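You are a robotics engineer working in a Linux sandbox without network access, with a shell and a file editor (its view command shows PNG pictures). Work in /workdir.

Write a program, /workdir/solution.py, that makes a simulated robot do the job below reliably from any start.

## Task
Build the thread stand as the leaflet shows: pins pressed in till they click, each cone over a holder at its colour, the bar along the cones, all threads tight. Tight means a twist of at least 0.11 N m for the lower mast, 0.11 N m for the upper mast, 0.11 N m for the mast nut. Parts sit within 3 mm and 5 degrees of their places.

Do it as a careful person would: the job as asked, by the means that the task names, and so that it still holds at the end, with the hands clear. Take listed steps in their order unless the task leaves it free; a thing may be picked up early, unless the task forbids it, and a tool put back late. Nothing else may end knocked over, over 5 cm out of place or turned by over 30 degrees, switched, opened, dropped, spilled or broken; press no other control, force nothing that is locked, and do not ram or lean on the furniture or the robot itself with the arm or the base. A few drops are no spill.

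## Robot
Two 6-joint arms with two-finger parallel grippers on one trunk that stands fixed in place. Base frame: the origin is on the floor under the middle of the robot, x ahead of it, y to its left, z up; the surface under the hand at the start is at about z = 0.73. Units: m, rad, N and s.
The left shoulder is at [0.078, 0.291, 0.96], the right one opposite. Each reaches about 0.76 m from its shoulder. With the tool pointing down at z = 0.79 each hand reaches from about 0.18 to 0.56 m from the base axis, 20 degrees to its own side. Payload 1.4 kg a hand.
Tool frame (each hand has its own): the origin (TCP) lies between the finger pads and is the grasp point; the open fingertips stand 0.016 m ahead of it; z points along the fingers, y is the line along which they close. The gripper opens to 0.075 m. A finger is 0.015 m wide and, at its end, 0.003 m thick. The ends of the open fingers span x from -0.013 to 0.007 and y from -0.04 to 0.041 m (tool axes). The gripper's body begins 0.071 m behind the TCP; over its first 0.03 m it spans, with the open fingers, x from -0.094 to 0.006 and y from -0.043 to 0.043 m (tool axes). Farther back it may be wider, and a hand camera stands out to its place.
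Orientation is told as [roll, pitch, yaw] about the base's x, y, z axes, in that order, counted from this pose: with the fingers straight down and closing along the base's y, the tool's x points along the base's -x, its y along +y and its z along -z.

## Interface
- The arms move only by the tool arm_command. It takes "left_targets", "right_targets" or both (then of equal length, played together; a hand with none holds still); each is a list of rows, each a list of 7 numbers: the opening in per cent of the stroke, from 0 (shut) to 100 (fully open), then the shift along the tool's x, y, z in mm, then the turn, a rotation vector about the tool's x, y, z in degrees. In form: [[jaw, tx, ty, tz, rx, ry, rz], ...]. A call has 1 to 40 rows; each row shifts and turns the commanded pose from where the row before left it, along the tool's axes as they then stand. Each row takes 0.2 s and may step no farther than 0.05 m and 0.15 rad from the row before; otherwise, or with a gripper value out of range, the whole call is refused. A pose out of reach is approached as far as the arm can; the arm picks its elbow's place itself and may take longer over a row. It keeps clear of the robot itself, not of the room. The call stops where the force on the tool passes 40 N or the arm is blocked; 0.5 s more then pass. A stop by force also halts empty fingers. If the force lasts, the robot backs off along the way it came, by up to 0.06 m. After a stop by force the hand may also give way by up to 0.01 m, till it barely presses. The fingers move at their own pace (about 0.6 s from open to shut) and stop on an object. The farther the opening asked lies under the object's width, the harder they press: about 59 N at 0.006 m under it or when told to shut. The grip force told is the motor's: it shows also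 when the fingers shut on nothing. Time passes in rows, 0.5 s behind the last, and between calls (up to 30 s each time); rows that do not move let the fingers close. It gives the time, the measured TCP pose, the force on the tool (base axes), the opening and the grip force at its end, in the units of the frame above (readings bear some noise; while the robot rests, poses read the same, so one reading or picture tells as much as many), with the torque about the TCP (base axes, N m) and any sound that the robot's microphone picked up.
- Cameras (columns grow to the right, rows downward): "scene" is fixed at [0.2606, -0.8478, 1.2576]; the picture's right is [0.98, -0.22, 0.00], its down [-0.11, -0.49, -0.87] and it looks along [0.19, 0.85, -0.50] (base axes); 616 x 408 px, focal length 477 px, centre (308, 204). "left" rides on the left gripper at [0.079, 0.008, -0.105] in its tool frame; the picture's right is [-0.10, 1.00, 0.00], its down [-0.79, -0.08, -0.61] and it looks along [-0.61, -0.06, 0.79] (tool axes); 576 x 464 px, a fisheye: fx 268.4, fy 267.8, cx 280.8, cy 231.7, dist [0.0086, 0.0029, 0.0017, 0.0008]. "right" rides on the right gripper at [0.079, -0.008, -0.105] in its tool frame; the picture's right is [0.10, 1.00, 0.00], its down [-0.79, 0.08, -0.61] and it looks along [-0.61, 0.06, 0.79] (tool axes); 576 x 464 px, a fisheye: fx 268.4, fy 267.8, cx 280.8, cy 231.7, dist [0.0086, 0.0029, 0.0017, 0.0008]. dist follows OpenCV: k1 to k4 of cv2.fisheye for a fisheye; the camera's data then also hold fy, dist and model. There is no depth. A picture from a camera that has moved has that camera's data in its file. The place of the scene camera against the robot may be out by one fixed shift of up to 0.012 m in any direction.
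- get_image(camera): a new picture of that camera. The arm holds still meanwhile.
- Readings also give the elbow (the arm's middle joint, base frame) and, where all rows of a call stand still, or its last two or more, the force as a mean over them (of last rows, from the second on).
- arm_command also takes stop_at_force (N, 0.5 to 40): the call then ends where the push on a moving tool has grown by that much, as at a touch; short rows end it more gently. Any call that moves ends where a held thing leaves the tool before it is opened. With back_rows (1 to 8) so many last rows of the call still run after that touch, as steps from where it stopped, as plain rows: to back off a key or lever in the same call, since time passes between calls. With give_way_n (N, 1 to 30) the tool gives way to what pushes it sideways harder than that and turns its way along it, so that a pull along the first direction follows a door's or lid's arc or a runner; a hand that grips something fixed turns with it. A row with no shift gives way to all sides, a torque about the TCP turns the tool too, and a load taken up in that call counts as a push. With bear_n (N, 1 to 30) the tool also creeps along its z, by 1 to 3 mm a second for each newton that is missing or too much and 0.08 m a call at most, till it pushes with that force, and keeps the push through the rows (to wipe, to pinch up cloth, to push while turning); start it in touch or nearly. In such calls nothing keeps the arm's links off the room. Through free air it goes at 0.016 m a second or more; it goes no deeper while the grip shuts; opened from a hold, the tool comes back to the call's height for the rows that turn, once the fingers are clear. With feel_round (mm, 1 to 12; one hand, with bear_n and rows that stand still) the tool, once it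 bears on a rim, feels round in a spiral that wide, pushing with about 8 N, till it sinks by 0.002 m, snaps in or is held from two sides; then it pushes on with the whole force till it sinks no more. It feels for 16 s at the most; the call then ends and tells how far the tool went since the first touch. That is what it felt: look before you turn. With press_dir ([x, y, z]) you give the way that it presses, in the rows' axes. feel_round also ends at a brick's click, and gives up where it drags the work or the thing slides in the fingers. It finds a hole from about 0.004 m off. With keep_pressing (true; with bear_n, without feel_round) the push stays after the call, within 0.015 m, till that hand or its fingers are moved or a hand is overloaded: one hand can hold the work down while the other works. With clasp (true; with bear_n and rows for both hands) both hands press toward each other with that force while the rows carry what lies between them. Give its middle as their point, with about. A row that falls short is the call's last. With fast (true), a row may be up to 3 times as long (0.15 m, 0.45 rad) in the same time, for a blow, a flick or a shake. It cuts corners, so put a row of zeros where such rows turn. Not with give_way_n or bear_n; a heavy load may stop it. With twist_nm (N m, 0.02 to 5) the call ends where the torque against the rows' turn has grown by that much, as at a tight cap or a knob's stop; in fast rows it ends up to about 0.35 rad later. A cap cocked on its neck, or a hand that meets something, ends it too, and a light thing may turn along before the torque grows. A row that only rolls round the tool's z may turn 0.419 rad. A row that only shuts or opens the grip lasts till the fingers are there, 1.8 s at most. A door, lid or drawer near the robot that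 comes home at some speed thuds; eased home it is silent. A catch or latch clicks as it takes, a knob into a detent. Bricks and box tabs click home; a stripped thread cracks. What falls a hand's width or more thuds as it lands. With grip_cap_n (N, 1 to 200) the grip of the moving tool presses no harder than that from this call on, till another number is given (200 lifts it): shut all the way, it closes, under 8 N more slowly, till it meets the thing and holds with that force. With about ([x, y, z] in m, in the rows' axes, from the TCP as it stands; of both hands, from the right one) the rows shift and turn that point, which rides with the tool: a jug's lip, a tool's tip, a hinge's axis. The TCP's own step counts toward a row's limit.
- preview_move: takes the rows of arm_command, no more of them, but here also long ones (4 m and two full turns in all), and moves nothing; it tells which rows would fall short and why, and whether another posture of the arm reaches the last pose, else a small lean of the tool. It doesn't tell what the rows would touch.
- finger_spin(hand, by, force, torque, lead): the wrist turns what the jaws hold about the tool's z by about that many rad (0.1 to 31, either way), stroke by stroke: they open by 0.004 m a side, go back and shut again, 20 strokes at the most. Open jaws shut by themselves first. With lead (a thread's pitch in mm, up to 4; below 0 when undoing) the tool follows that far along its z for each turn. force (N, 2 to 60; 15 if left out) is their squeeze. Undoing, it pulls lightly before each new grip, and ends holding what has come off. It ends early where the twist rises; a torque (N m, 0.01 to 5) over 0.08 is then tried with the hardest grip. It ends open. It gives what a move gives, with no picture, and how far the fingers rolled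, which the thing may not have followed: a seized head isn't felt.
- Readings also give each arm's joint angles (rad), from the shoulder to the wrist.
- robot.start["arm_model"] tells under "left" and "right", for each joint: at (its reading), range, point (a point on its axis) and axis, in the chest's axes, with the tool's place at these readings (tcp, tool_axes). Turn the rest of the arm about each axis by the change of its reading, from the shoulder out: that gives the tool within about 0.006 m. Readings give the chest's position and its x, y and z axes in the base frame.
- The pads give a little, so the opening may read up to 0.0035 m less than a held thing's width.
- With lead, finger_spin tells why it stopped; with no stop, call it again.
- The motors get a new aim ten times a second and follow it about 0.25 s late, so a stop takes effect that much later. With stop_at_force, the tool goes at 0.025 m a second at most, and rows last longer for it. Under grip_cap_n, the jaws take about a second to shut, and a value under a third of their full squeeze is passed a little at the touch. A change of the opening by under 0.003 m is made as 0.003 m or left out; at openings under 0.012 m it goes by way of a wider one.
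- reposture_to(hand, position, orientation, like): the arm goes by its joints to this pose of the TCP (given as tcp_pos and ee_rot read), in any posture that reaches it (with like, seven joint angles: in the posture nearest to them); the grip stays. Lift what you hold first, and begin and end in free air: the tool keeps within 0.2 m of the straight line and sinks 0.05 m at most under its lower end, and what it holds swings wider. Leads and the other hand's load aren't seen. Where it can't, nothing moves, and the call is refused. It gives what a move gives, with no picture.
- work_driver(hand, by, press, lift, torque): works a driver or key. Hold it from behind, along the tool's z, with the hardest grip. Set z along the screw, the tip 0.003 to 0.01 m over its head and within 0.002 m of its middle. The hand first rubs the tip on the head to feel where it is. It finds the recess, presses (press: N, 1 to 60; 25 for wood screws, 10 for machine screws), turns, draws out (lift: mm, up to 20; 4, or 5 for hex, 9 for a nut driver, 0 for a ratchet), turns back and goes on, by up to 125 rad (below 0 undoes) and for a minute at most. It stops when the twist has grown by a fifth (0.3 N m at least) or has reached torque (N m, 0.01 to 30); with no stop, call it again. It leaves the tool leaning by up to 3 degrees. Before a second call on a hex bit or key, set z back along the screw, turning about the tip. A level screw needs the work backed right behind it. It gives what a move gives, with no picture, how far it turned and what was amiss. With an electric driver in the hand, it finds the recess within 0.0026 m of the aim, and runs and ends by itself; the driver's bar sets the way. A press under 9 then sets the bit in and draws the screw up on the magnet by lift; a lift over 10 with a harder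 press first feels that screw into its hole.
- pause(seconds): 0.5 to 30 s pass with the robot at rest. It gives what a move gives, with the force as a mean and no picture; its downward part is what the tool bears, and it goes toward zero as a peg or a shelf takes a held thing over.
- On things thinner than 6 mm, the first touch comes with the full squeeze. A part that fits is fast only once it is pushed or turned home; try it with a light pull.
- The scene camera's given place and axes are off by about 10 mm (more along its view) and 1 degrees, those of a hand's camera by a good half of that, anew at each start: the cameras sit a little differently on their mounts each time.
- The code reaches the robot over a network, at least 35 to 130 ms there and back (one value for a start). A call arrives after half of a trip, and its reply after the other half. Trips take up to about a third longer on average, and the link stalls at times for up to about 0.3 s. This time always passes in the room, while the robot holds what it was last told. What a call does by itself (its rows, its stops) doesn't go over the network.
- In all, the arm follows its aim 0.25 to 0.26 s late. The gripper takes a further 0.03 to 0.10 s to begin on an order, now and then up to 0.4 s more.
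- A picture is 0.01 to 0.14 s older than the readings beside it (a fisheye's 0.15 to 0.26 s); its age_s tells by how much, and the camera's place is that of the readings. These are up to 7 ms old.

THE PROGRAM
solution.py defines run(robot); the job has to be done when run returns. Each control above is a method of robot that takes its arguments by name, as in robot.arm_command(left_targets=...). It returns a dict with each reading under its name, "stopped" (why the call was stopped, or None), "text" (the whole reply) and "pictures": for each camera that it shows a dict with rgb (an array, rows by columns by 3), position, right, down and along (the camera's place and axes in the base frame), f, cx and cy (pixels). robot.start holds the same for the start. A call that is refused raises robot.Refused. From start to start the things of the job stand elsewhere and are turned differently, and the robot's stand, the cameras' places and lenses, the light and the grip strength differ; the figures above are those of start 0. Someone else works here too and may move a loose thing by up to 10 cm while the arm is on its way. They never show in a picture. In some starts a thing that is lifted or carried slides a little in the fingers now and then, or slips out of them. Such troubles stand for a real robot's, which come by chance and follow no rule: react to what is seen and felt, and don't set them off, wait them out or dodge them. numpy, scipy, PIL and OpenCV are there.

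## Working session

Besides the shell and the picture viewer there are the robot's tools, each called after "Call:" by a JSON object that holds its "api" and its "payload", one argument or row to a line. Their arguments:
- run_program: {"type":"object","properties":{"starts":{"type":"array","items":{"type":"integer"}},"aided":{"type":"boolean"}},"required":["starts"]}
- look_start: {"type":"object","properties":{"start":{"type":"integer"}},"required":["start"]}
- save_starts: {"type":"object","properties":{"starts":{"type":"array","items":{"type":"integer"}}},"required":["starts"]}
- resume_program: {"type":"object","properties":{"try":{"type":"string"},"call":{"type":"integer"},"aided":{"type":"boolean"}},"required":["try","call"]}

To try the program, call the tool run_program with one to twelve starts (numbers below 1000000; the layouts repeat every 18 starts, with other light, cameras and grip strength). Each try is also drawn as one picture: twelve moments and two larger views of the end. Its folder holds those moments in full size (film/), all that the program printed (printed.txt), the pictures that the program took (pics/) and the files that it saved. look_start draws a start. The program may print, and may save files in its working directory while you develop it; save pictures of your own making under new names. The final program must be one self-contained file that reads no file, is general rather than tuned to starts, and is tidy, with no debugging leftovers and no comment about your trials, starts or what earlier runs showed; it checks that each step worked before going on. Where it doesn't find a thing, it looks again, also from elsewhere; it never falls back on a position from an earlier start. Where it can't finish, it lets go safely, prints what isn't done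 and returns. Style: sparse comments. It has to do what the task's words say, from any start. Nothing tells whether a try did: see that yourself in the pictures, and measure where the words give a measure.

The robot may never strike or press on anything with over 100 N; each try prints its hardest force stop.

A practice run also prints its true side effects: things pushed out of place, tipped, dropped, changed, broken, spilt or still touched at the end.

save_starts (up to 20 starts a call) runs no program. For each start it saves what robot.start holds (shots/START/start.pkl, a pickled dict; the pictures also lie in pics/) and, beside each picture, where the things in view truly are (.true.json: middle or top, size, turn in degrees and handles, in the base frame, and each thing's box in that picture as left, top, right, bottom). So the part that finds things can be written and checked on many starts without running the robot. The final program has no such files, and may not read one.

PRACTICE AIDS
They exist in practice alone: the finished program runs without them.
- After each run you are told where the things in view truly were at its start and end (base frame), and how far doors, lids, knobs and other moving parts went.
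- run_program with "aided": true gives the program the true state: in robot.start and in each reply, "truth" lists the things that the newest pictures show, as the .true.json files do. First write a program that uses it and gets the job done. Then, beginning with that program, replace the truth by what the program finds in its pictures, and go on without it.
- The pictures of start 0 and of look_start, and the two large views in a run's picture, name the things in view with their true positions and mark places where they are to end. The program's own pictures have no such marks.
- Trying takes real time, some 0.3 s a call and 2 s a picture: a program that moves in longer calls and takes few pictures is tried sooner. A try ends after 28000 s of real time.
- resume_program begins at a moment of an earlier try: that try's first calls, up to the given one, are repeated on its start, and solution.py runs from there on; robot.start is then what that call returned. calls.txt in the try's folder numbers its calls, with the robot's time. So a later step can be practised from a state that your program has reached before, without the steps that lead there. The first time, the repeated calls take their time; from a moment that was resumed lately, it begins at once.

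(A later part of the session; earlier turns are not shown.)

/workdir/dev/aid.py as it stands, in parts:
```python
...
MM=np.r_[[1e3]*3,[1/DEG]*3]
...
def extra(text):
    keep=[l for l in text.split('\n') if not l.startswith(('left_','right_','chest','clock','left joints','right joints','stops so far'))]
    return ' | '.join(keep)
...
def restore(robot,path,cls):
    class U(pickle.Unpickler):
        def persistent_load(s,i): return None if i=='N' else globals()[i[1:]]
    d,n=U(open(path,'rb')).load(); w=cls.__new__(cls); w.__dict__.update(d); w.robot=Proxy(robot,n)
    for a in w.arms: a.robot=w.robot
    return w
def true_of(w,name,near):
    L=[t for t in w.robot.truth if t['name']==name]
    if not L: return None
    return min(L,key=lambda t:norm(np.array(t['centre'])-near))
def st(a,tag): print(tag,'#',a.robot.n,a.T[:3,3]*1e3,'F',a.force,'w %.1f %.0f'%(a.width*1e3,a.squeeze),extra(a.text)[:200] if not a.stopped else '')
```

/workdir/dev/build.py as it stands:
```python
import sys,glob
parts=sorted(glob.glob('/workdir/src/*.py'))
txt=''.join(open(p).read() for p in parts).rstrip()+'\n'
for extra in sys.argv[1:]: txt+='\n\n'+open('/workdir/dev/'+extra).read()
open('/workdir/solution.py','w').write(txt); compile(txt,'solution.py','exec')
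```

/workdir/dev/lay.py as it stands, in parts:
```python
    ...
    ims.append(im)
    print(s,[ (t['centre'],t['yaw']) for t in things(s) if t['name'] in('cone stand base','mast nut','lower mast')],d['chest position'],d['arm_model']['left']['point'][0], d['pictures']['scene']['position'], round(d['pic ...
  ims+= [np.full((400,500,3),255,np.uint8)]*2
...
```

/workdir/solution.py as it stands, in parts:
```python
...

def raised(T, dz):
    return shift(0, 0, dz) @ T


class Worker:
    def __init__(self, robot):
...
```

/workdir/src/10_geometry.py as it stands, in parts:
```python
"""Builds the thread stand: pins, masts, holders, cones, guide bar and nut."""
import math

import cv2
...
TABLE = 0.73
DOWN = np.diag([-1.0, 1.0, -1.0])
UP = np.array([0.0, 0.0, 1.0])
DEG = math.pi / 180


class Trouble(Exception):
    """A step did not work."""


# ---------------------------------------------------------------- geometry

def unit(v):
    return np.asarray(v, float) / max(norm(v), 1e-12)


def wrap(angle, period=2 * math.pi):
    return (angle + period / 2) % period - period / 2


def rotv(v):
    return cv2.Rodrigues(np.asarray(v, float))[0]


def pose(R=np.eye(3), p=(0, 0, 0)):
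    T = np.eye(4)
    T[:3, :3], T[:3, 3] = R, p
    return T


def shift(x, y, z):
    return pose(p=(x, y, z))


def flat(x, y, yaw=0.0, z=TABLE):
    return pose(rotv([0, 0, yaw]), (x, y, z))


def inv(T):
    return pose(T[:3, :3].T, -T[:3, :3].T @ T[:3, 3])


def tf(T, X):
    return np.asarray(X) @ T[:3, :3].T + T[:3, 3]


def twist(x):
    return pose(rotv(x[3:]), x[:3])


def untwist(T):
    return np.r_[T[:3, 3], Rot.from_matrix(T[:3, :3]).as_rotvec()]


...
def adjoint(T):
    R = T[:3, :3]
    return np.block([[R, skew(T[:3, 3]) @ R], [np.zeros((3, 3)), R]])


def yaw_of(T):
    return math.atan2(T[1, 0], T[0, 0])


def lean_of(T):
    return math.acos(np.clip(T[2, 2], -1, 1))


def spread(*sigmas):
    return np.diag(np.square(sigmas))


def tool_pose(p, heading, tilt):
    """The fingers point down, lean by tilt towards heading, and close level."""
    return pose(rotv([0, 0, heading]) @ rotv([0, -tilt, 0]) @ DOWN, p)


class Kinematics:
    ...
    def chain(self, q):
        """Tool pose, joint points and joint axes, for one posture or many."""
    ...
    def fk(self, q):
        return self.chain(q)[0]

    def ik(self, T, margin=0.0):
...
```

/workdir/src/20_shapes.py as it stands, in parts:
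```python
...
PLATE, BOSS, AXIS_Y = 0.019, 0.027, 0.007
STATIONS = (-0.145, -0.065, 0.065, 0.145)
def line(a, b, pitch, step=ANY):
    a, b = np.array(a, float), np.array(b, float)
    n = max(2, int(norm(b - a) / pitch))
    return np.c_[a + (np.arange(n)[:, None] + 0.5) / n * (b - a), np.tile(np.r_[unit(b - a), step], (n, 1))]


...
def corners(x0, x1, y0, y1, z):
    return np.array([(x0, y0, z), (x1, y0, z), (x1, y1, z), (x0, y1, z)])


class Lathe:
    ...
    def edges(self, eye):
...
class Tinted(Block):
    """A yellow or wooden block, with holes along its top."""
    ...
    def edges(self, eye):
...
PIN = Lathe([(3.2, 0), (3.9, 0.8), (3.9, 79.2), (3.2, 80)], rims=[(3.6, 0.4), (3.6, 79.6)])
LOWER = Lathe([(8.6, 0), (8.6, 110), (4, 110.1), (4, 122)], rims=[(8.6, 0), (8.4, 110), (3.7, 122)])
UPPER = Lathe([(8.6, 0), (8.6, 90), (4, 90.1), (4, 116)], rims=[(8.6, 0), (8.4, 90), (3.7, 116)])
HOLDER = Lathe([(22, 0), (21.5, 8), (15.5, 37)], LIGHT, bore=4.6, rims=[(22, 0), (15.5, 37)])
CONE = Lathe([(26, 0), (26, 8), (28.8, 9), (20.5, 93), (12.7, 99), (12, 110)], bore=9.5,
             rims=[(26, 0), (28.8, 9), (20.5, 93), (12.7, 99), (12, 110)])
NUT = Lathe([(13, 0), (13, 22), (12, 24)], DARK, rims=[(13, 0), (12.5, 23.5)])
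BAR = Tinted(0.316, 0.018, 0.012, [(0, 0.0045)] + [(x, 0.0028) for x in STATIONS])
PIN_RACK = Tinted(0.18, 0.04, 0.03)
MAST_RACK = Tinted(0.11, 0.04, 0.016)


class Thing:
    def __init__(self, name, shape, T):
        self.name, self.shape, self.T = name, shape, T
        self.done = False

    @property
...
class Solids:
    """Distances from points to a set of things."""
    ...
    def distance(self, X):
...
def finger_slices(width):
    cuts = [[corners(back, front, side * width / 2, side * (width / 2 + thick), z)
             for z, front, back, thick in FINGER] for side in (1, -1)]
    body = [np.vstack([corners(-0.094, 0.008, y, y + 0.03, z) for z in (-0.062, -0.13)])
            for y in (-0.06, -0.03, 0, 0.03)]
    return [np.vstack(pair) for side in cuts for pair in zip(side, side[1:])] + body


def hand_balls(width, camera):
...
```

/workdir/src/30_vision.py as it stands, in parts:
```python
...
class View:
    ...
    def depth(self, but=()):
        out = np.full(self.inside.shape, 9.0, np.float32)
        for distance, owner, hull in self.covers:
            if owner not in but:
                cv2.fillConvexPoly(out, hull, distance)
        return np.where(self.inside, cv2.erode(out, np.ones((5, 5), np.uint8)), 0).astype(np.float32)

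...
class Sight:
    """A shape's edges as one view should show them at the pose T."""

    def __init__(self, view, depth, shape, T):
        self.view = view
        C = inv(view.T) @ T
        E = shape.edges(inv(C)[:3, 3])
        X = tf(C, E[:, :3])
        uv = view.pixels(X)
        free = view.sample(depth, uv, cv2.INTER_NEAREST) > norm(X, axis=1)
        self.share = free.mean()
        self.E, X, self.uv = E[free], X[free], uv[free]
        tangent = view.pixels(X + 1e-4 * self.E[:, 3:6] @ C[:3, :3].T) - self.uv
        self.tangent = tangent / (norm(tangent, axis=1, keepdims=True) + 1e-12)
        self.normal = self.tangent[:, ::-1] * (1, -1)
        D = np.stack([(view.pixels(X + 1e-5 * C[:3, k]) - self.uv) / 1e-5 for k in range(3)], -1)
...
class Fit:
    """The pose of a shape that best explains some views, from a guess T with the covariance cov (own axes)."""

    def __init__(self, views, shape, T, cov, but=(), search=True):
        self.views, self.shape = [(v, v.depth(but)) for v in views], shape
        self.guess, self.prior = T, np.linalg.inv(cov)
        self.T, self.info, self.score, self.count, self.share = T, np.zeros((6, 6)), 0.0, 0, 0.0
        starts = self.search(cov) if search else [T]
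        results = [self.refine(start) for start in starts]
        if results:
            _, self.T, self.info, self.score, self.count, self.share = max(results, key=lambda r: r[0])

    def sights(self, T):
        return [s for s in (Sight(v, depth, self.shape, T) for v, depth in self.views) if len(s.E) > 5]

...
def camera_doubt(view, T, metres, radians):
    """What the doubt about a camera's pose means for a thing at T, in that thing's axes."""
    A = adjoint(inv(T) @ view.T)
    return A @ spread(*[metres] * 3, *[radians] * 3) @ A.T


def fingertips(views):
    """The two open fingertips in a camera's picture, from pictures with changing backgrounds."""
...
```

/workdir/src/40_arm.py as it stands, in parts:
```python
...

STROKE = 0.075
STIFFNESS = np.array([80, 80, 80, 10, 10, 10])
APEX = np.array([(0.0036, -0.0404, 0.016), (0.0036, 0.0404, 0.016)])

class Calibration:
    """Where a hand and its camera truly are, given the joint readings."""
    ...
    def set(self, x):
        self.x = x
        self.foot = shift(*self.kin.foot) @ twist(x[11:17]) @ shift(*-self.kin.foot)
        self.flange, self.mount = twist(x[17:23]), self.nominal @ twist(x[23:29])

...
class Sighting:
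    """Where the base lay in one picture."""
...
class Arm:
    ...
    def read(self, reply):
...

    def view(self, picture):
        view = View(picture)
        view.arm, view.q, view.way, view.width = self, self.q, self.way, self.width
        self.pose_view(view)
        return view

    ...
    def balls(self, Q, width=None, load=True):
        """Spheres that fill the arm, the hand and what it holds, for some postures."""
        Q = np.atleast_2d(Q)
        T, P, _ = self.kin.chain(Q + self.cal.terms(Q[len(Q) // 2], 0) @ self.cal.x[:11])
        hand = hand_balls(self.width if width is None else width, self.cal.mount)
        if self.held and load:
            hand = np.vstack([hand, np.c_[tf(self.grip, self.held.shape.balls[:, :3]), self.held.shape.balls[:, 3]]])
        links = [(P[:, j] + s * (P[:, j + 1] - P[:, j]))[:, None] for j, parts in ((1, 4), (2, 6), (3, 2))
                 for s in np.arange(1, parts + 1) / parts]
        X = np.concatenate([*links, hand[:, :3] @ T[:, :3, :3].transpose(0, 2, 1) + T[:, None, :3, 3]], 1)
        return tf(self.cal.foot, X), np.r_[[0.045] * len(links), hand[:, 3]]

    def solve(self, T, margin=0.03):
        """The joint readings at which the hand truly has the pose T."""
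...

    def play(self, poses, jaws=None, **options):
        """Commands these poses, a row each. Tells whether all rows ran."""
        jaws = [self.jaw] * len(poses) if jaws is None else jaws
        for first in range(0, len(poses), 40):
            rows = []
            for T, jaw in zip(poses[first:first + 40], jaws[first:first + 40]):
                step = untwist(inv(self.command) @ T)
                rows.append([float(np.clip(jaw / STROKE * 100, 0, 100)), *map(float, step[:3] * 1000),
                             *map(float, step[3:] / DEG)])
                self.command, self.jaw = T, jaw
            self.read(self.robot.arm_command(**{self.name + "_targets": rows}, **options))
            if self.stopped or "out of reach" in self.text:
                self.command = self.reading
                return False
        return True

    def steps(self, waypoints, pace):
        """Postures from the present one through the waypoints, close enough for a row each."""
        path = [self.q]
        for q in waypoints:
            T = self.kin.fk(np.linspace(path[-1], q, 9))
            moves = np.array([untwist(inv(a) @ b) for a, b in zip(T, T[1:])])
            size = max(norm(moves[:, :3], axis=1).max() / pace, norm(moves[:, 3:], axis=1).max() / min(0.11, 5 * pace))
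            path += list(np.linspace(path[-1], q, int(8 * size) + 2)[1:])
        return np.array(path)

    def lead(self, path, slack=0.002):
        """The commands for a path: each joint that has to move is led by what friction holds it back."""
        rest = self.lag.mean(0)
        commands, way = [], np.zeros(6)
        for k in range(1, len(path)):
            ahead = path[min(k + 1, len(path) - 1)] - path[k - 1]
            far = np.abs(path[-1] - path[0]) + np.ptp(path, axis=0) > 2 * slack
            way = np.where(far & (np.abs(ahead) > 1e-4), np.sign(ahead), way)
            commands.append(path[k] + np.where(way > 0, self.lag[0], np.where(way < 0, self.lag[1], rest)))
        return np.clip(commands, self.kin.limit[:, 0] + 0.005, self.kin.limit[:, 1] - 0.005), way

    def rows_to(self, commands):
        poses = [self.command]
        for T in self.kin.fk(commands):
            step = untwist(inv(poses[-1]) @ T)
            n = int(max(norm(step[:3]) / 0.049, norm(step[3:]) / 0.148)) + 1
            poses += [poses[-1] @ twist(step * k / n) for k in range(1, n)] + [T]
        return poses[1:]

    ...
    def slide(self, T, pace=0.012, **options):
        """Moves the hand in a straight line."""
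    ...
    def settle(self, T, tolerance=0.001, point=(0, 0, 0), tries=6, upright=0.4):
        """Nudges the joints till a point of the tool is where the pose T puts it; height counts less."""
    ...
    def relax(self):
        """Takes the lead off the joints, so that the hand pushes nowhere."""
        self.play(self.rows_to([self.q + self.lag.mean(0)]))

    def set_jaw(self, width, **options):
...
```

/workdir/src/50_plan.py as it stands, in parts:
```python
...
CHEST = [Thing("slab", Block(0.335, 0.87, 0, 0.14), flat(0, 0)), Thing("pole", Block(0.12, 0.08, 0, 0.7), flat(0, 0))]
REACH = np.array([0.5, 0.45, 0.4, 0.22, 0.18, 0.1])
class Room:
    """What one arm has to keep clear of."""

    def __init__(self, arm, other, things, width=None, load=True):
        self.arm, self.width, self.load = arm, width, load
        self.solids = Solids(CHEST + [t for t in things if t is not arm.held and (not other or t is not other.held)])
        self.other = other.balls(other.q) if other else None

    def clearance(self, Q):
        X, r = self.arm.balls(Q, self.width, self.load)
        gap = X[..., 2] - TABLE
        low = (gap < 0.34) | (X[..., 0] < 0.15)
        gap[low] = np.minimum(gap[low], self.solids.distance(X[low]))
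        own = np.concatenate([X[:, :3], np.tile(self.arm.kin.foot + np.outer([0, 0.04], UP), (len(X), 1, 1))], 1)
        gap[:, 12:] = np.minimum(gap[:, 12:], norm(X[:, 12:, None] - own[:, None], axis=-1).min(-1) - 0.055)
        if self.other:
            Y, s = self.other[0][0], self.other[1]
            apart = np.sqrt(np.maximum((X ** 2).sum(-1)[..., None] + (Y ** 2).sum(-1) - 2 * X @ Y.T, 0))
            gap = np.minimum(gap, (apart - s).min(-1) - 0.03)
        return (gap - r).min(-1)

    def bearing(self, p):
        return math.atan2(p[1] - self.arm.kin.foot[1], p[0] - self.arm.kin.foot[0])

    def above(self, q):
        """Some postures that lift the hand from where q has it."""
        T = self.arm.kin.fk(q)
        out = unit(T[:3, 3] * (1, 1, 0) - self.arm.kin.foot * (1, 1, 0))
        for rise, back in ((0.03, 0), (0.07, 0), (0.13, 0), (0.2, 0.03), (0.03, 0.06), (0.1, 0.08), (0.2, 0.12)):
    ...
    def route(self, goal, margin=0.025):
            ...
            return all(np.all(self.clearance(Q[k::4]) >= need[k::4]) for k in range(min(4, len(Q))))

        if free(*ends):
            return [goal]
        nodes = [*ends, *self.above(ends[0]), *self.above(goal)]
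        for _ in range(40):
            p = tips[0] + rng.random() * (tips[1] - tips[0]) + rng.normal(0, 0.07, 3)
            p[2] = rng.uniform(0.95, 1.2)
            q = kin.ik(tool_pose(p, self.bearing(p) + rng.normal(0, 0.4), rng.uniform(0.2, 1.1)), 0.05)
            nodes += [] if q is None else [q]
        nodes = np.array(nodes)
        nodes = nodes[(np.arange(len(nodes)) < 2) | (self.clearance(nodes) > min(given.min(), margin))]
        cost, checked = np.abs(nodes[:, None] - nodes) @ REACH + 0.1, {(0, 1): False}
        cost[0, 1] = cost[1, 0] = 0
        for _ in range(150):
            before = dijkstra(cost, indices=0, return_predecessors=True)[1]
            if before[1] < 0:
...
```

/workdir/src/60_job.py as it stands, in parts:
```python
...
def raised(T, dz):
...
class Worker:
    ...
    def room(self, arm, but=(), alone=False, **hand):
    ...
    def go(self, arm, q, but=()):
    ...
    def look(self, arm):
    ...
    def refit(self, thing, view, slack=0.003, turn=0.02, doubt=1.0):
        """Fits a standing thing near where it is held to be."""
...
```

View /workdir/v/m.png

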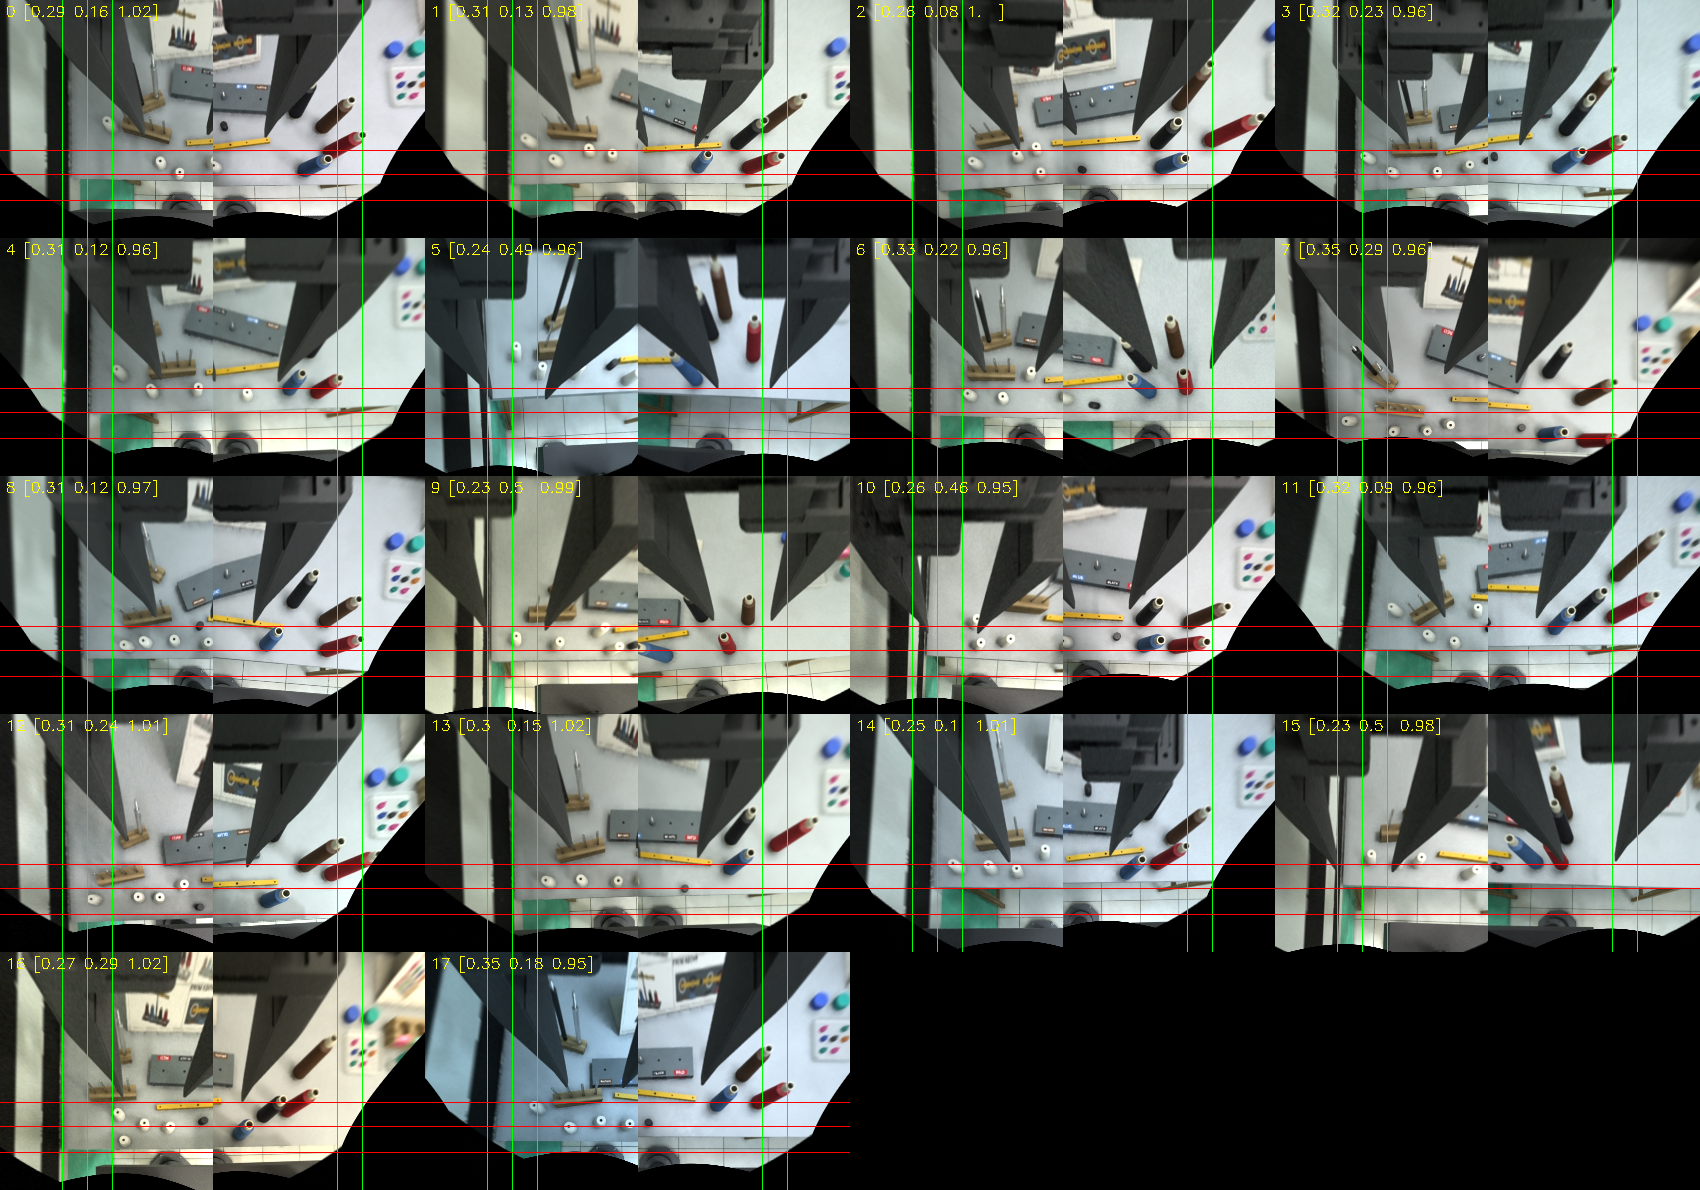

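```bash
cd /workdir
cat runs/012_start12/printed.txt | cut -c1-200
```

```text
spool pin [ 0.78  0.8   0.2   0.04 -0.03  0.01] 0.6741799361047157 60
spool pin [ 0.75 -0.69  0.56 -0.   -0.05 -0.01] 0.6486493958198241 60
checkpoint held call 52
(0, 0) [ 0.06 -0.07  2.9 ] [ 0.18 -0.89 -0.21] 2.5 [-0.69 -0.51 -2.39] 3.8 [-0.46 -0.07 -4.89] 4.7 
    in hand [-0.9   0.2  -0.08] 0.64 [1.26 0.1  0.18]
(1.5, 0) [-1.32 -0.46  0.32] [-0.4  -1.02 -1.12] 0.2 [-0.58  0.04 -2.51] 1.8 [-0.35  0.33 -5.1 ] 4.0 
    in hand [-0.61  0.13 -0.11] 0.64 [ 0.28 -0.35  2.07]
(-1.5, 0) [-1.83  0.18  3.91] [-3.39 -0.23 -0.58] 3.3 [-3.69 -0.29 -0.68] 4.0 [-3.94  0.23 -1.06] 6.0 
    in hand [-0.06  0.15 -0.28] 0.62 [-6.07  0.28  4.37]
(0, 1.5) [-1.88  1.64  2.94] [-2.81  0.1  -0.98] 4.5 [-3.18  0.98 -0.76] 4.6 [-4.02  1.33 -1.65] 6.0 
    in hand [ 0.16  0.21 -0.33] 0.59 [-3.92  1.24  3.75]
(0, -1.5) [ 0.06 -1.15  1.97] [-1.16 -1.38 -0.62] 3.1 [-1.54 -1.21 -0.81] 3.2 [-2.15 -0.74 -1.29] 5.3 
    in hand [-0.65  0.18 -0.12] 0.69 [-1.88 -0.83  5.6 ]
(3, 0) [ 2.75 -0.11  3.04] [ 0.64 -0.33 -3.13] 1.5 [ 0.24  0.12 -3.42] 2.6 [-0.39  0.1  -5.31] 4.9 
    in hand [-0.33  0.15 -0.18] 0.67 [1.32 0.15 3.57]
(-3, 0) [-3.03 -0.08  2.44] [-4.04 -1.14 -0.97] 3.0 [-4.69 -0.68 -0.95] 4.2 [-4.77 -0.15 -1.35] 7.8 
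    in hand [-0.45  0.21 -0.27] 0.64 [-4.45 -0.08  3.64]
(0, 3) [-0.33  2.6   3.34] [-2.75  2.44 -1.08] 4.5 [-3.06  2.9  -1.16] 3.9 [-3.41  2.69 -1.57] 7.5 
    in hand [-0.41  0.17 -0.22] 0.59 [-4.88  2.48  2.25]
(0, -3) [-1.56 -2.75  2.42] [-2.02 -3.11 -0.93] 3.7 [-2.26 -3.14 -0.93] 3.6 [-2.94 -3.44 -1.33] 6.6 
    in hand [-0.09  0.15 -0.38] 0.72 [-1.63 -3.65  4.55]
(0, 0) [-1.33 -0.32  3.79] [ 0.67  0.09 -2.22] 0.1 [ 0.27  0.12 -3.02] 2.7 [-0.21 -0.16 -4.52] 4.4 
    in hand [-0.77  0.19 -0.1 ] 0.66 [-0.19 -0.    1.78]
4 [ 0.03  0.03 -3.92] [-2.5  0.7  3.4] 
8 [-0.51  0.5  -8.3 ] [-4.3  2.6  6.1] 
12 [-0.95  0.44 -9.99] [ 0.3 -0.7 11. ] 
16 [ -1.67   0.09 -14.98] [-1.6  1.6 14.7] heard: snap
20 [ -2.16   0.26 -16.06] [ 1.7 -1.5 20.2] 
24 [ -5.82   0.17 -17.91] [-0.6  0.5 23.4] 
{'name': 'spool pin', 'centre': [0.443, 0.069, 0.777], 'size': [0.008, 0.008, 0.08], 'yaw': -23.0, 'tilt': 0, 'foot_top_z': [0.737, 0.817]}
```

```bash
cd /workdir; cat > dev/e11.py <<'E'
def run(robot):
    w=restore(robot,'/workdir/runs/009_start9/cal.ck',Handler); a=w.left; B=w.base; r=w.robot
    q0=a.solve(tool_pose((.42,.15,.93),-.4,.5)); w.go(a,q0)
    def offset(tag):
        L=[]
        for s in(1,-1,1,-1):
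            a.play(a.rows_to([q0-s*.05,q0-s*.05,q0-s*.025,q0,q0])); L.append(q0-a.q)
        L=np.array(L); print(tag,'mean',L.mean(0)*1e3,'amp',(L[0]+L[2]-L[1]-L[3])*250,untwist(inv(a.command)@a.kin.fk(q0-L.mean(0)))*MM)
    def resync():
        R=a.reading; a.read(r.reposture_to(hand='left',position=list(R[:3,3]),orientation=list(Rot.from_matrix(R[:3,:3]@DOWN).as_euler('xyz')))); a.command=R
        print('resync',untwist(inv(R)@a.reading)*MM,extra(a.text))
    offset('fresh')
    a.play([a.command@twist([0,0,0,0,0,.1*k]) for k in range(1,6)],twist_nm=.02); offset('twist stop')
    resync(); offset('resynced')
    a.play([shift(0,0,-.01*k)@a.command for k in range(1,6)],stop_at_force=.5); offset('force stop')
    resync(); offset('resynced')
    a.play([shift(.03*k,0,0)@a.command for k in range(1,6)]); offset('reach')
    resync(); offset('resynced')
    for q3 in(.5,.45,.4,.35,.3):
        q=q0.copy(); q[1]+=(q0[2]-q3)*.2; q[2]=q3; T=a.kin.fk(q); s=untwist(inv(a.command)@T)
        print(q3,extra(r.preview_move(left_targets=[[100,*map(float,s[:3]*1e3),*map(float,s[3:]/DEG)]])['text']))
    # drag
    p=tf(B.T,(0,AXIS_Y,0)); room=w.room(a,[B],width=.03); tilt=.6; h=room.bearing(p)
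    T=shift(*(p+(0,0,BOSS+.0075)))@tool_pose((0,0,0),h,tilt)@shift(0,0,-.007)
    a.jaw=.03
    w.go(a,a.solve(raised(T,.05))); v=w.look(a); f=w.refit(B,v)
    T=shift(*(tf(f.T,(0,AXIS_Y,0))-p))@T
    a.slide(raised(T,.002)); a.settle(T,.001,upright=1); st(a,'at'); a.set_jaw(0); st(a,'shut'); v=w.look(a)
    T0=a.T; d=np.array([-.3,.95,0]); pt=np.array([0,0,.007])
    for F in range(4,44,3):
        Tn=pose(T0[:3,:3],np.r_[(a.T[:3,3]+.01*d)[:2],T0[2,3]]); q=a.solve(Tn,.01); Tq,P,A=a.kin.chain(q)
        g=q+a.lag.mean(0)+np.cross(A,tf(Tq,pt)-P)@(F*d)/STIFFNESS
        ran=a.play(a.rows_to([*np.linspace(a.kin.ik(a.command),g,4)[1:],g]))
        print(F,(a.T[:3,3]-T0[:3,3])*1e3,untwist(inv(T0)@a.T)[3:]/DEG,a.force,a.width)
        if not ran or norm(a.T[:3,3]-T0[:3,3])>.06: break
    a.relax(); a.set_jaw(.03); a.slide(raised(a.T,.08)); v=w.look(a); print(true_of(w,'cone stand base',p))
E
python3 dev/build.py aid.py e11.py
```

```text
(no output)
```

Call:
{"api": "resume_program", "payload": {
  "try": "009_start9",
  "call": 43,
  "aided": true
}}

```text
start 9: the program ran to its end; ended at 158 s after 61 calls; force stops 0; side effects: none; picture: runs/019_start9/film.png
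truly, at the start (base frame, m): cone stand base middle [0.515, 0.008, 0.749], turned -95.0 degrees; cone holder middle [0.348, 0.49, 0.748], turned 90.0 degrees; brown thread cone middle [0.452, -0.461, 0.785], turned -98.0 degrees; cone holder middle [0.326, 0.332, 0.748], turned 28.0 degrees; blue thread cone middle [0.326, -0.129, 0.785], turned -168.0 degrees; cone holder middle [0.38, 0.165, 0.748], turned -77.0 degrees; black thread cone middle [0.479, -0.275, 0.785], turned 6.0 degrees; cone holder middle [0.306, 0.117, 0.748], turned 141.0 degrees; red thread cone middle [0.338, -0.376, 0.785], turned -48.0 degrees; thread guide bar middle [0.401, -0.058, 0.736], turned -85.0 degrees; spool pin middle [0.448, 0.417, 0.776], turned 2.0 degrees; spool pin middle [0.45, 0.373, 0.776], turned 2.0 degrees; spool pin middle [0.452, 0.329, 0.776], turned 2.0 degrees; spool pin middle [0.453, 0.285, 0.776], turned 2.0 degrees; lower mast middle [0.553, 0.326, 0.807], turned 27.0 degrees; upper mast middle [0.58, 0.273, 0.804], turned 27.0 degrees
truly, at the end (base frame, m): cone stand base middle [0.505, 0.035, 0.749], turned -95.0 degrees; cone holder middle [0.348, 0.49, 0.748], turned 90.0 degrees; brown thread cone middle [0.452, -0.461, 0.785], turned -98.0 degrees; cone holder middle [0.326, 0.332, 0.748], turned 28.0 degrees; blue thread cone middle [0.326, -0.129, 0.785], turned -168.0 degrees; cone holder middle [0.38, 0.165, 0.748], turned -77.0 degrees; black thread cone middle [0.479, -0.275, 0.785], turned 6.0 degrees; cone holder middle [0.306, 0.117, 0.748], turned 141.0 degrees; red thread cone middle [0.338, -0.376, 0.785], turned -48.0 degrees; thread guide bar middle [0.401, -0.058, 0.736], turned -85.0 degrees; spool pin middle [0.448, 0.417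, 0.776], turned 2.0 degrees; spool pin middle [0.45, 0.373, 0.776], turned 2.0 degrees; spool pin middle [0.452, 0.329, 0.776], turned 2.0 degrees; spool pin middle [0.453, 0.285, 0.776], turned 2.0 degrees; lower mast middle [0.553, 0.326, 0.807], turned 27.0 degrees; upper mast middle [0.58, 0.273, 0.804], turned 27.0 degrees
fresh mean [ 1.27 -1.62  0.7  -2.68 -1.31  2.32] amp [ 6.83 15.32  5.87 10.63  9.    6.84] [ 0.67  0.81  0.28 -0.11  0.21  0.07]
twist stop mean [-1.67  2.6  -2.57 -0.61 -1.33 -0.91] amp [ 4.8  14.56  7.68 10.59  6.33  5.32] [ 0.68 -0.45 -0.45 -0.03  0.03  0.03]
resync [ 0.27 -0.39  0.2  -0.07 -0.    0.1 ] 
resynced mean [ 1.18  0.42  1.14 -5.61 -0.28  1.63] amp [ 4.24 11.54 10.64  9.11  4.94  3.89] [ 0.8   0.58 -0.54 -0.05  0.23  0.03]
# 59 stopped in row 1 (left hand): the force on the tool changed by as much as was asked; the commanded pose now lies on the row's line, as far along as the tool got
force stop mean [ 3.74  1.25 -3.71 -5.57  2.51  1.66] amp [3.67 9.6  7.45 7.22 3.66 4.7 ] [ 2.59  1.1  -0.09  0.04  0.46 -0.09]
resync [-0.67 -0.32  0.43 -0.03 -0.06  0.05] 
resynced mean [ 1.43 -0.43 -3.38  0.02  1.51  1.6 ] amp [ 5.   12.46  8.15  9.93  6.62  5.67] [1.45 0.38 0.63 0.05 0.22 0.02]
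reach mean [-0.16 -0.25 -0.71 -1.6  -0.47  0.19] amp [ 4.57 11.8  11.2   7.3   5.61  6.2 ] [ 0.72  0.03  0.11 -0.02  0.15  0.02]
resync [-0.48 -0.29 -0.21 -0.11 -0.11 -0.  ] 
resynced mean [ 0.29 -1.11 -1.31 -1.6   1.21 -0.27] amp [ 3.83 12.86  7.39  8.02  3.34  3.77] [ 1.13 -0.09  0.46  0.06  0.23 -0.03]
0.5 every row is in reach
0.45 every row is in reach
0.4 every row is in reach
0.35 every row is in reach
0.3 every row is in reach
at # 92 [528.43  18.26 769.59] F [-3.2  2.6  0.7] w 30.5 0 
shut # 93 [527.93  18.94 771.91] F [-2.4  1.5  2.8] w 7.2 53 
4 [ 0.36  3.07 -0.37] [-0.12 -0.69  0.1 ] [ 5.4 -8.2  0.5] 0.0072
7 [-0.15  4.77 -1.32] [ 0.01 -0.7   0.29] [  6.9 -12.7  -0.7] 0.0072
10 [-0.96  6.46 -2.44] [ 0.13 -0.99  0.49] [  3.9 -11.5  -1.3] 0.0072
13 [-2.08 10.01 -2.31] [-0.06 -0.48  0.62] [  8.3 -16.8  -1.1] 0.0072
16 [-5.43 19.19 -2.56] [-0.46  0.42  0.41] [  5.4 -17.7   0.4] 0.0072
# 100 stopped in row 4 (left hand): the arm was blocked; the commanded pose is now the measured one
19 [-10.1   28.73  -0.18] [ 0.14  0.61 -0.18] [-3.4  0.6  6.1] 0.0072
{'name': 'cone stand base', 'centre': [0.505, 0.035, 0.749], 'size': [0.39, 0.111, 0.039], 'yaw': -95.0, 'tilt': 0, 'foot_top_z': [0.73, 0.769]}
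```

```bash
cd /workdir; head -20 runs/019_start9/printed.txt | cut -c1-260
```

```text
fresh mean [ 1.27 -1.62  0.7  -2.68 -1.31  2.32] amp [ 6.83 15.32  5.87 10.63  9.    6.84] [ 0.67  0.81  0.28 -0.11  0.21  0.07]
twist stop mean [-1.67  2.6  -2.57 -0.61 -1.33 -0.91] amp [ 4.8  14.56  7.68 10.59  6.33  5.32] [ 0.68 -0.45 -0.45 -0.03  0.03  0.03]
resync [ 0.27 -0.39  0.2  -0.07 -0.    0.1 ] 
resynced mean [ 1.18  0.42  1.14 -5.61 -0.28  1.63] amp [ 4.24 11.54 10.64  9.11  4.94  3.89] [ 0.8   0.58 -0.54 -0.05  0.23  0.03]
# 59 stopped in row 1 (left hand): the force on the tool changed by as much as was asked; the commanded pose now lies on the row's line, as far along as the tool got
force stop mean [ 3.74  1.25 -3.71 -5.57  2.51  1.66] amp [3.67 9.6  7.45 7.22 3.66 4.7 ] [ 2.59  1.1  -0.09  0.04  0.46 -0.09]
resync [-0.67 -0.32  0.43 -0.03 -0.06  0.05] 
resynced mean [ 1.43 -0.43 -3.38  0.02  1.51  1.6 ] amp [ 5.   12.46  8.15  9.93  6.62  5.67] [1.45 0.38 0.63 0.05 0.22 0.02]
reach mean [-0.16 -0.25 -0.71 -1.6  -0.47  0.19] amp [ 4.57 11.8  11.2   7.3   5.61  6.2 ] [ 0.72  0.03  0.11 -0.02  0.15  0.02]
resync [-0.48 -0.29 -0.21 -0.11 -0.11 -0.  ] 
resynced mean [ 0.29 -1.11 -1.31 -1.6   1.21 -0.27] amp [ 3.83 12.86  7.39  8.02  3.34  3.77] [ 1.13 -0.09  0.46  0.06  0.23 -0.03]
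0.5 every row is in reach
0.45 every row is in reach
0.4 every row is in reach
0.35 every row is in reach
0.3 every row is in reach
at # 92 [528.43  18.26 769.59] F [-3.2  2.6  0.7] w 30.5 0 
shut # 93 [527.93  18.94 771.91] F [-2.4  1.5  2.8] w 7.2 53 
4 [ 0.36  3.07 -0.37] [-0.12 -0.69  0.1 ] [ 5.4 -8.2  0.5] 0.0072
7 [-0.15  4.77 -1.32] [ 0.01 -0.7   0.29] [  6.9 -12.7  -0.7] 0.0072
```

```bash
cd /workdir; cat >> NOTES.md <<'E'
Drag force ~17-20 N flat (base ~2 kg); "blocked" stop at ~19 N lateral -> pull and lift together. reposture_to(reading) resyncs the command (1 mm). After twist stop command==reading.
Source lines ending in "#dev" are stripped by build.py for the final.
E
python3 - <<'E'
import re
def sub(path,a,b,n=1):
    s=open(path).read(); assert a in s,(path,a); open(path,'w').write(s.replace(a,b) if n==0 else s.replace(a,b,n))
g='src/10_geometry.py'
sub(g,'import math\n','import itertools\nimport math\nfrom collections import namedtuple\n')
sub(g,'UP = np.array([0.0, 0.0, 1.0])\n','UP = np.array([0.0, 0.0, 1.0])\nLEVEL = np.array([1.0, 1.0, 0.0])\n')
sub(g,'''def inv(T):''','''def raised(T, dz):
    return shift(0, 0, dz) @ T


def inv(T):''')
s='src/20_shapes.py'
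sub(s,'''PIN_RACK = Tinted(0.18, 0.04, 0.03)
MAST_RACK = Tinted(0.11, 0.04, 0.016)
''','''PIN_RACK = Tinted(0.18, 0.044, 0.028)
MAST_RACK = Tinted(0.11, 0.04, 0.016)

# How a part is held: the grasp's height and its way back from the middle, the opening to come with, the width held.
Hold = namedtuple("Hold", "height back gape across")
HOLDS = {PIN: Hold(0.066, 0, 0.026, 0.008), LOWER: Hold(0.095, 0, 0.04, 0.018), UPPER: Hold(0.075, 0, 0.04, 0.018),
         HOLDER: Hold(0.023, 0, 0.066, 0.041), CONE: Hold(0.082, 0, 0.072, 0.046), NUT: Hold(0.0195, 0, 0.05, 0.026),
         BAR: Hold(0.0195, 0.04, 0.042, 0.018)}
''')
sub(s,'''        self.done = False
''','''        self.seat = None
''')
v='src/30_vision.py'
sub(v,'''    """A shape's edges as one view should show them at the pose T."""

    def __init__(self, view, depth, shape, T):
        self.view = view
        C = inv(view.T) @ T
        E = shape.edges(inv(C)[:3, 3])
''','''    """A shape's edges as one view should show them; the shape lies at offset in the frame T."""

    def __init__(self, view, depth, shape, T, offset=np.eye(4)):
        self.view = view
        C = inv(view.T) @ T
        E = shape.edges(inv(C @ offset)[:3, 3])
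        E = np.c_[tf(offset, E[:, :3]), E[:, 3:6] @ offset[:3, :3].T, E[:, 6:]]
''')
sub(v,'''    """The pose of a shape that best explains some views, from a guess T with the covariance cov (own axes)."""

    def __init__(self, views, shape, T, cov, but=(), search=True):
        self.views, self.shape = [(v, v.depth(but)) for v in views], shape
''','''    """The pose of joined things that best explains some views, from a guess T (covariance in its own axes)."""

    def __init__(self, views, things, T, cov, search=True):
        self.pieces = [(v, v.depth([t]), t.shape, inv(things[0].T) @ t.T) for v in views for t in things]
''')
sub(v,'''        return [s for s in (Sight(v, depth, self.shape, T) for v, depth in self.views) if len(s.E) > 5]''',
'''        sights = [Sight(view, depth, shape, T, offset) for view, depth, shape, offset in self.pieces]
        return [s for s in sights if len(s.E) > 5]''')
a='src/40_arm.py'
t=open(a).read()
i=t.index('    def play(self'); 
t=t[:i]+'''    def play(self, poses, jaws=None, **options):
        """Commands these poses, a row each. Tells whether all rows ran."""
        jaws = [self.jaw] * len(poses) if jaws is None else jaws
        for first in range(0, len(poses), 40):
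            rows = []
            for T, jaw in zip(poses[first:first + 40], jaws[first:first + 40]):
                step = untwist(inv(self.command) @ T)
                rows.append([float(np.clip(jaw / STROKE * 100, 0, 100)), *map(float, step[:3] * 1000),
                             *map(float, step[3:] / DEG)])
                self.command, self.jaw = T, jaw
            self.read(self.robot.arm_command(**{self.name + "_targets": rows}, **options))
            if not self.stopped and "out of reach" not in self.text:
                continue
            dropped = "left the tool" in self.text
            if "now the measured one" not in self.text:
                self.realign()
            self.command = self.reading
            if dropped and self.held:
                raise Dropped(f"the {self.held.name} slipped out of the {self.name} hand")
            return False
        return True

    def realign(self):
        """Makes the robot's aim known again after it fell short."""
        T = self.reading
        angles = Rot.from_matrix(T[:3, :3] @ DOWN).as_euler("xyz")
        try:
            self.read(self.robot.reposture_to(hand=self.name, position=T[:3, 3].tolist(), orientation=angles.tolist()))
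        except self.robot.Refused:
            rows = [[self.jaw / STROKE * 100, 0, 0, -0.5, 0, 0, 0]] * 4
            self.read(self.robot.arm_command(**{self.name + "_targets": rows}, stop_at_force=0.5))

    def steps(self, waypoints, pace):
        """Postures from the present one through the waypoints, close enough for a row each."""
        path = [self.q]
        for q in waypoints:
            T = self.kin.fk(np.linspace(path[-1], q, 9))
            moves = np.array([untwist(inv(a) @ b) for a, b in zip(T, T[1:])])
            size = max(norm(moves[:, :3], axis=1).max() / pace, norm(moves[:, 3:], axis=1).max() / min(0.11, 5 * pace))
            path += list(np.linspace(path[-1], q, int(8 * size) + 2)[1:]) + [q] * (size > 0.4)
        return np.array(path)

    def lead(self, path, slack=0.002):
        """The commands for a path: each joint that has to move is led by what friction holds it back."""
        rest = self.lag.mean(0)
        commands, way = [], np.zeros(6)
        for k in range(1, len(path)):
            ahead = path[min(k + 1, len(path) - 1)] - path[k - 1]
            far = np.abs(path[-1] - path[0]) + np.ptp(path, axis=0) > 2 * slack
            way = np.where(far & (np.abs(ahead) > 1e-4), np.sign(ahead), way)
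            commands.append(path[k] + np.where(way > 0, self.lag[0], np.where(way < 0, self.lag[1], rest)))
        return np.array(commands), way

    def rows_to(self, commands):
        poses = [self.command]
        low = np.maximum(self.kin.limit[:, 0] + 0.005, [-9, -9, STRAIGHT, -9, -9, -9])
        for T in self.kin.fk(np.clip(commands, low, self.kin.limit[:, 1] - 0.005)):
            step = untwist(inv(poses[-1]) @ T)
            n = int(max(norm(step[:3]) / 0.049, norm(step[3:]) / 0.148)) + 1
            poses += [poses[-1] @ twist(step * k / n) for k in range(1, n)] + [T]
        return poses[1:]

    def follow(self, waypoints, pace=0.035, learn=True, push=None, **options):
        """Moves through some postures. push is a point of the tool and a force that it exerts meanwhile."""
        path = self.steps(waypoints, pace)
        commands, way = self.lead(path)
        if push:
            commands += [self.strain(q, *push) for q in path[1:]]
        poses = self.rows_to(commands)
        ran = self.play(poses + poses[-1:], **options)
        if ran and learn and not push:
            lag = commands[-1] - self.q
            for side, sign in enumerate((1, -1)):
                seen = (way == sign) & (np.abs(self.q - path[0]) > 0.002)
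                stuck = (way == sign) & ~seen
                self.lag[side] += np.where(seen, 0.5 * (lag - self.lag[side]), np.where(stuck, 0.0015 * sign, 0))
            self.lag = np.clip(self.lag, -0.035, 0.035)
        return ran

    def postures(self, poses):
        path = [self.solve(T, 0.01) for T in poses]
        if any(q is None for q in path):
            raise Trouble(f"a move is out of the {self.name} arm's reach")
        return path

    def slide(self, T, pace=0.012, **options):
        """Moves the hand in a straight line."""
        start = self.T
        step = untwist(inv(start) @ T)
        n = int(max(norm(step[:3]) / 0.02, norm(step[3:]) / 0.1)) + 1
        return self.follow(self.postures([start @ twist(step * k / n) for k in range(1, n + 1)]), pace, **options)

    def settle(self, T, tolerance=0.001, point=(0, 0, 0), tries=6, upright=0.4):
        """Nudges the joints till a point of the tool is where the pose T puts it; height counts less."""
        goal, scale = tf(T, point), np.array([1, 1, upright, 0.06, 0.06, 0.04])
        for attempt in range(tries + 1):
            now = self.T
            error = np.r_[goal - tf(now, point), untwist(T @ inv(now))[3:]] * scale
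            if norm(error) < tolerance or attempt == tries:
                break
            _, P, A = self.kin.chain(self.q)
            J = np.vstack([np.cross(A, tf(now, point) - P).T, A.T]) * scale[:, None]
            best = (np.inf, None)
            for mask in range(1, 64):
                use = np.array([mask >> j & 1 for j in range(6)], bool)
                dq = np.zeros(6)
                dq[use] = np.linalg.lstsq(J[:, use], error, rcond=None)[0]
                cost = norm(error - J @ dq) ** 2 + norm(J[:, use] * 0.0025) ** 2
                if cost < best[0] and np.abs(dq[use]).min() > 0.002 and np.abs(dq).max() < 0.15:
                    best = (cost, dq)
            if best[1] is None or not self.follow([self.q + best[1]]):
                break
        return norm(error)

    def strain(self, q, point, force):
        """How far the commands have to lie beyond q for a point of the tool to exert this force."""
        T, P, A = self.kin.chain(q)
        return np.cross(A, tf(T, point) - P) @ force / STIFFNESS

    def bear(self, T, point, force, rows=3):
        """Exerts a force at the pose T without the soft joints giving way sideways."""
        q = self.postures([T])[0]
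        goal = q + self.lag.mean(0) + self.strain(q, point, force)
        start = self.kin.ik(self.command)
        return self.play(self.rows_to([*np.linspace(goal if start is None else start, goal, rows + 1)[1:], goal]))

    def set_jaw(self, width):
        """Takes the push off the joints, then opens or shuts the fingers."""
        poses = self.rows_to([self.q + self.lag.mean(0)] * 2)
        self.play(poses + poses[-1:] * 2, [self.jaw] * len(poses) + [width] * 2)
'''
t=t.replace('STROKE = 0.075\n','STROKE = 0.075\nSTRAIGHT = 0.3\n')
t=t.replace("hand = hand_balls(self.width if width is None else width, self.cal.mount)","hand = hand_balls(max(self.width, self.jaw) if width is None else width, self.cal.mount)")
open(a,'w').write(t)
sub(g,'''    """A step did not work."""
''','''    """A step did not work."""


class Dropped(Trouble):
    """A part left the fingers."""
''')
p='src/50_plan.py'
sub(p,'''    def __init__(self, arm, other, things, width=None, load=True):
        self.arm, self.width, self.load = arm, width, load
''','''    def __init__(self, arm, other, things, wall, width=None, load=True):
        self.arm, self.wall, self.width, self.load = arm, wall, width, load
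''')
sub(p,'''        gap[low] = np.minimum(gap[low], self.solids.distance(X[low]))
''','''        gap[low] = np.minimum(gap[low], self.solids.distance(X[low]))
        gap = np.minimum(gap, self.wall - X[..., 1])
''')
sub(p,'''    def bearing(self, p):
        return math.atan2(p[1] - self.arm.kin.foot[1], p[0] - self.arm.kin.foot[0])

''','')
sub(p,'self.bearing(p)','self.arm.bearing(p)')
sub(a,'''    def view(self, picture):''','''    def bearing(self, p):
        return math.atan2(p[1] - self.kin.foot[1], p[0] - self.kin.foot[0])

    def span(self, p):
        return norm((p - self.kin.foot)[:2])

    def view(self, picture):''')
E
cat > src/60_job.py <<'E'
# ---------------------------------------------------------------- moving and looking

class Worker:
    def __init__(self, robot):
        self.robot = robot
        self.arms = self.left, self.right = Arm(robot, "left"), Arm(robot, "right")
        self.things, self.sightings, self.base = [], [], None
        X, r = self.left.balls(self.left.q)
        self.wall = max(0.47, (X[0, :, 1] + r).max() + 0.01)

    def other(self, arm):
        return self.right if arm is self.left else self.left

    def room(self, arm, but=(), alone=False, **hand):
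        things = [t for t in self.things if t not in but]
        return Room(arm, None if alone else self.other(arm), things, self.wall, **hand)

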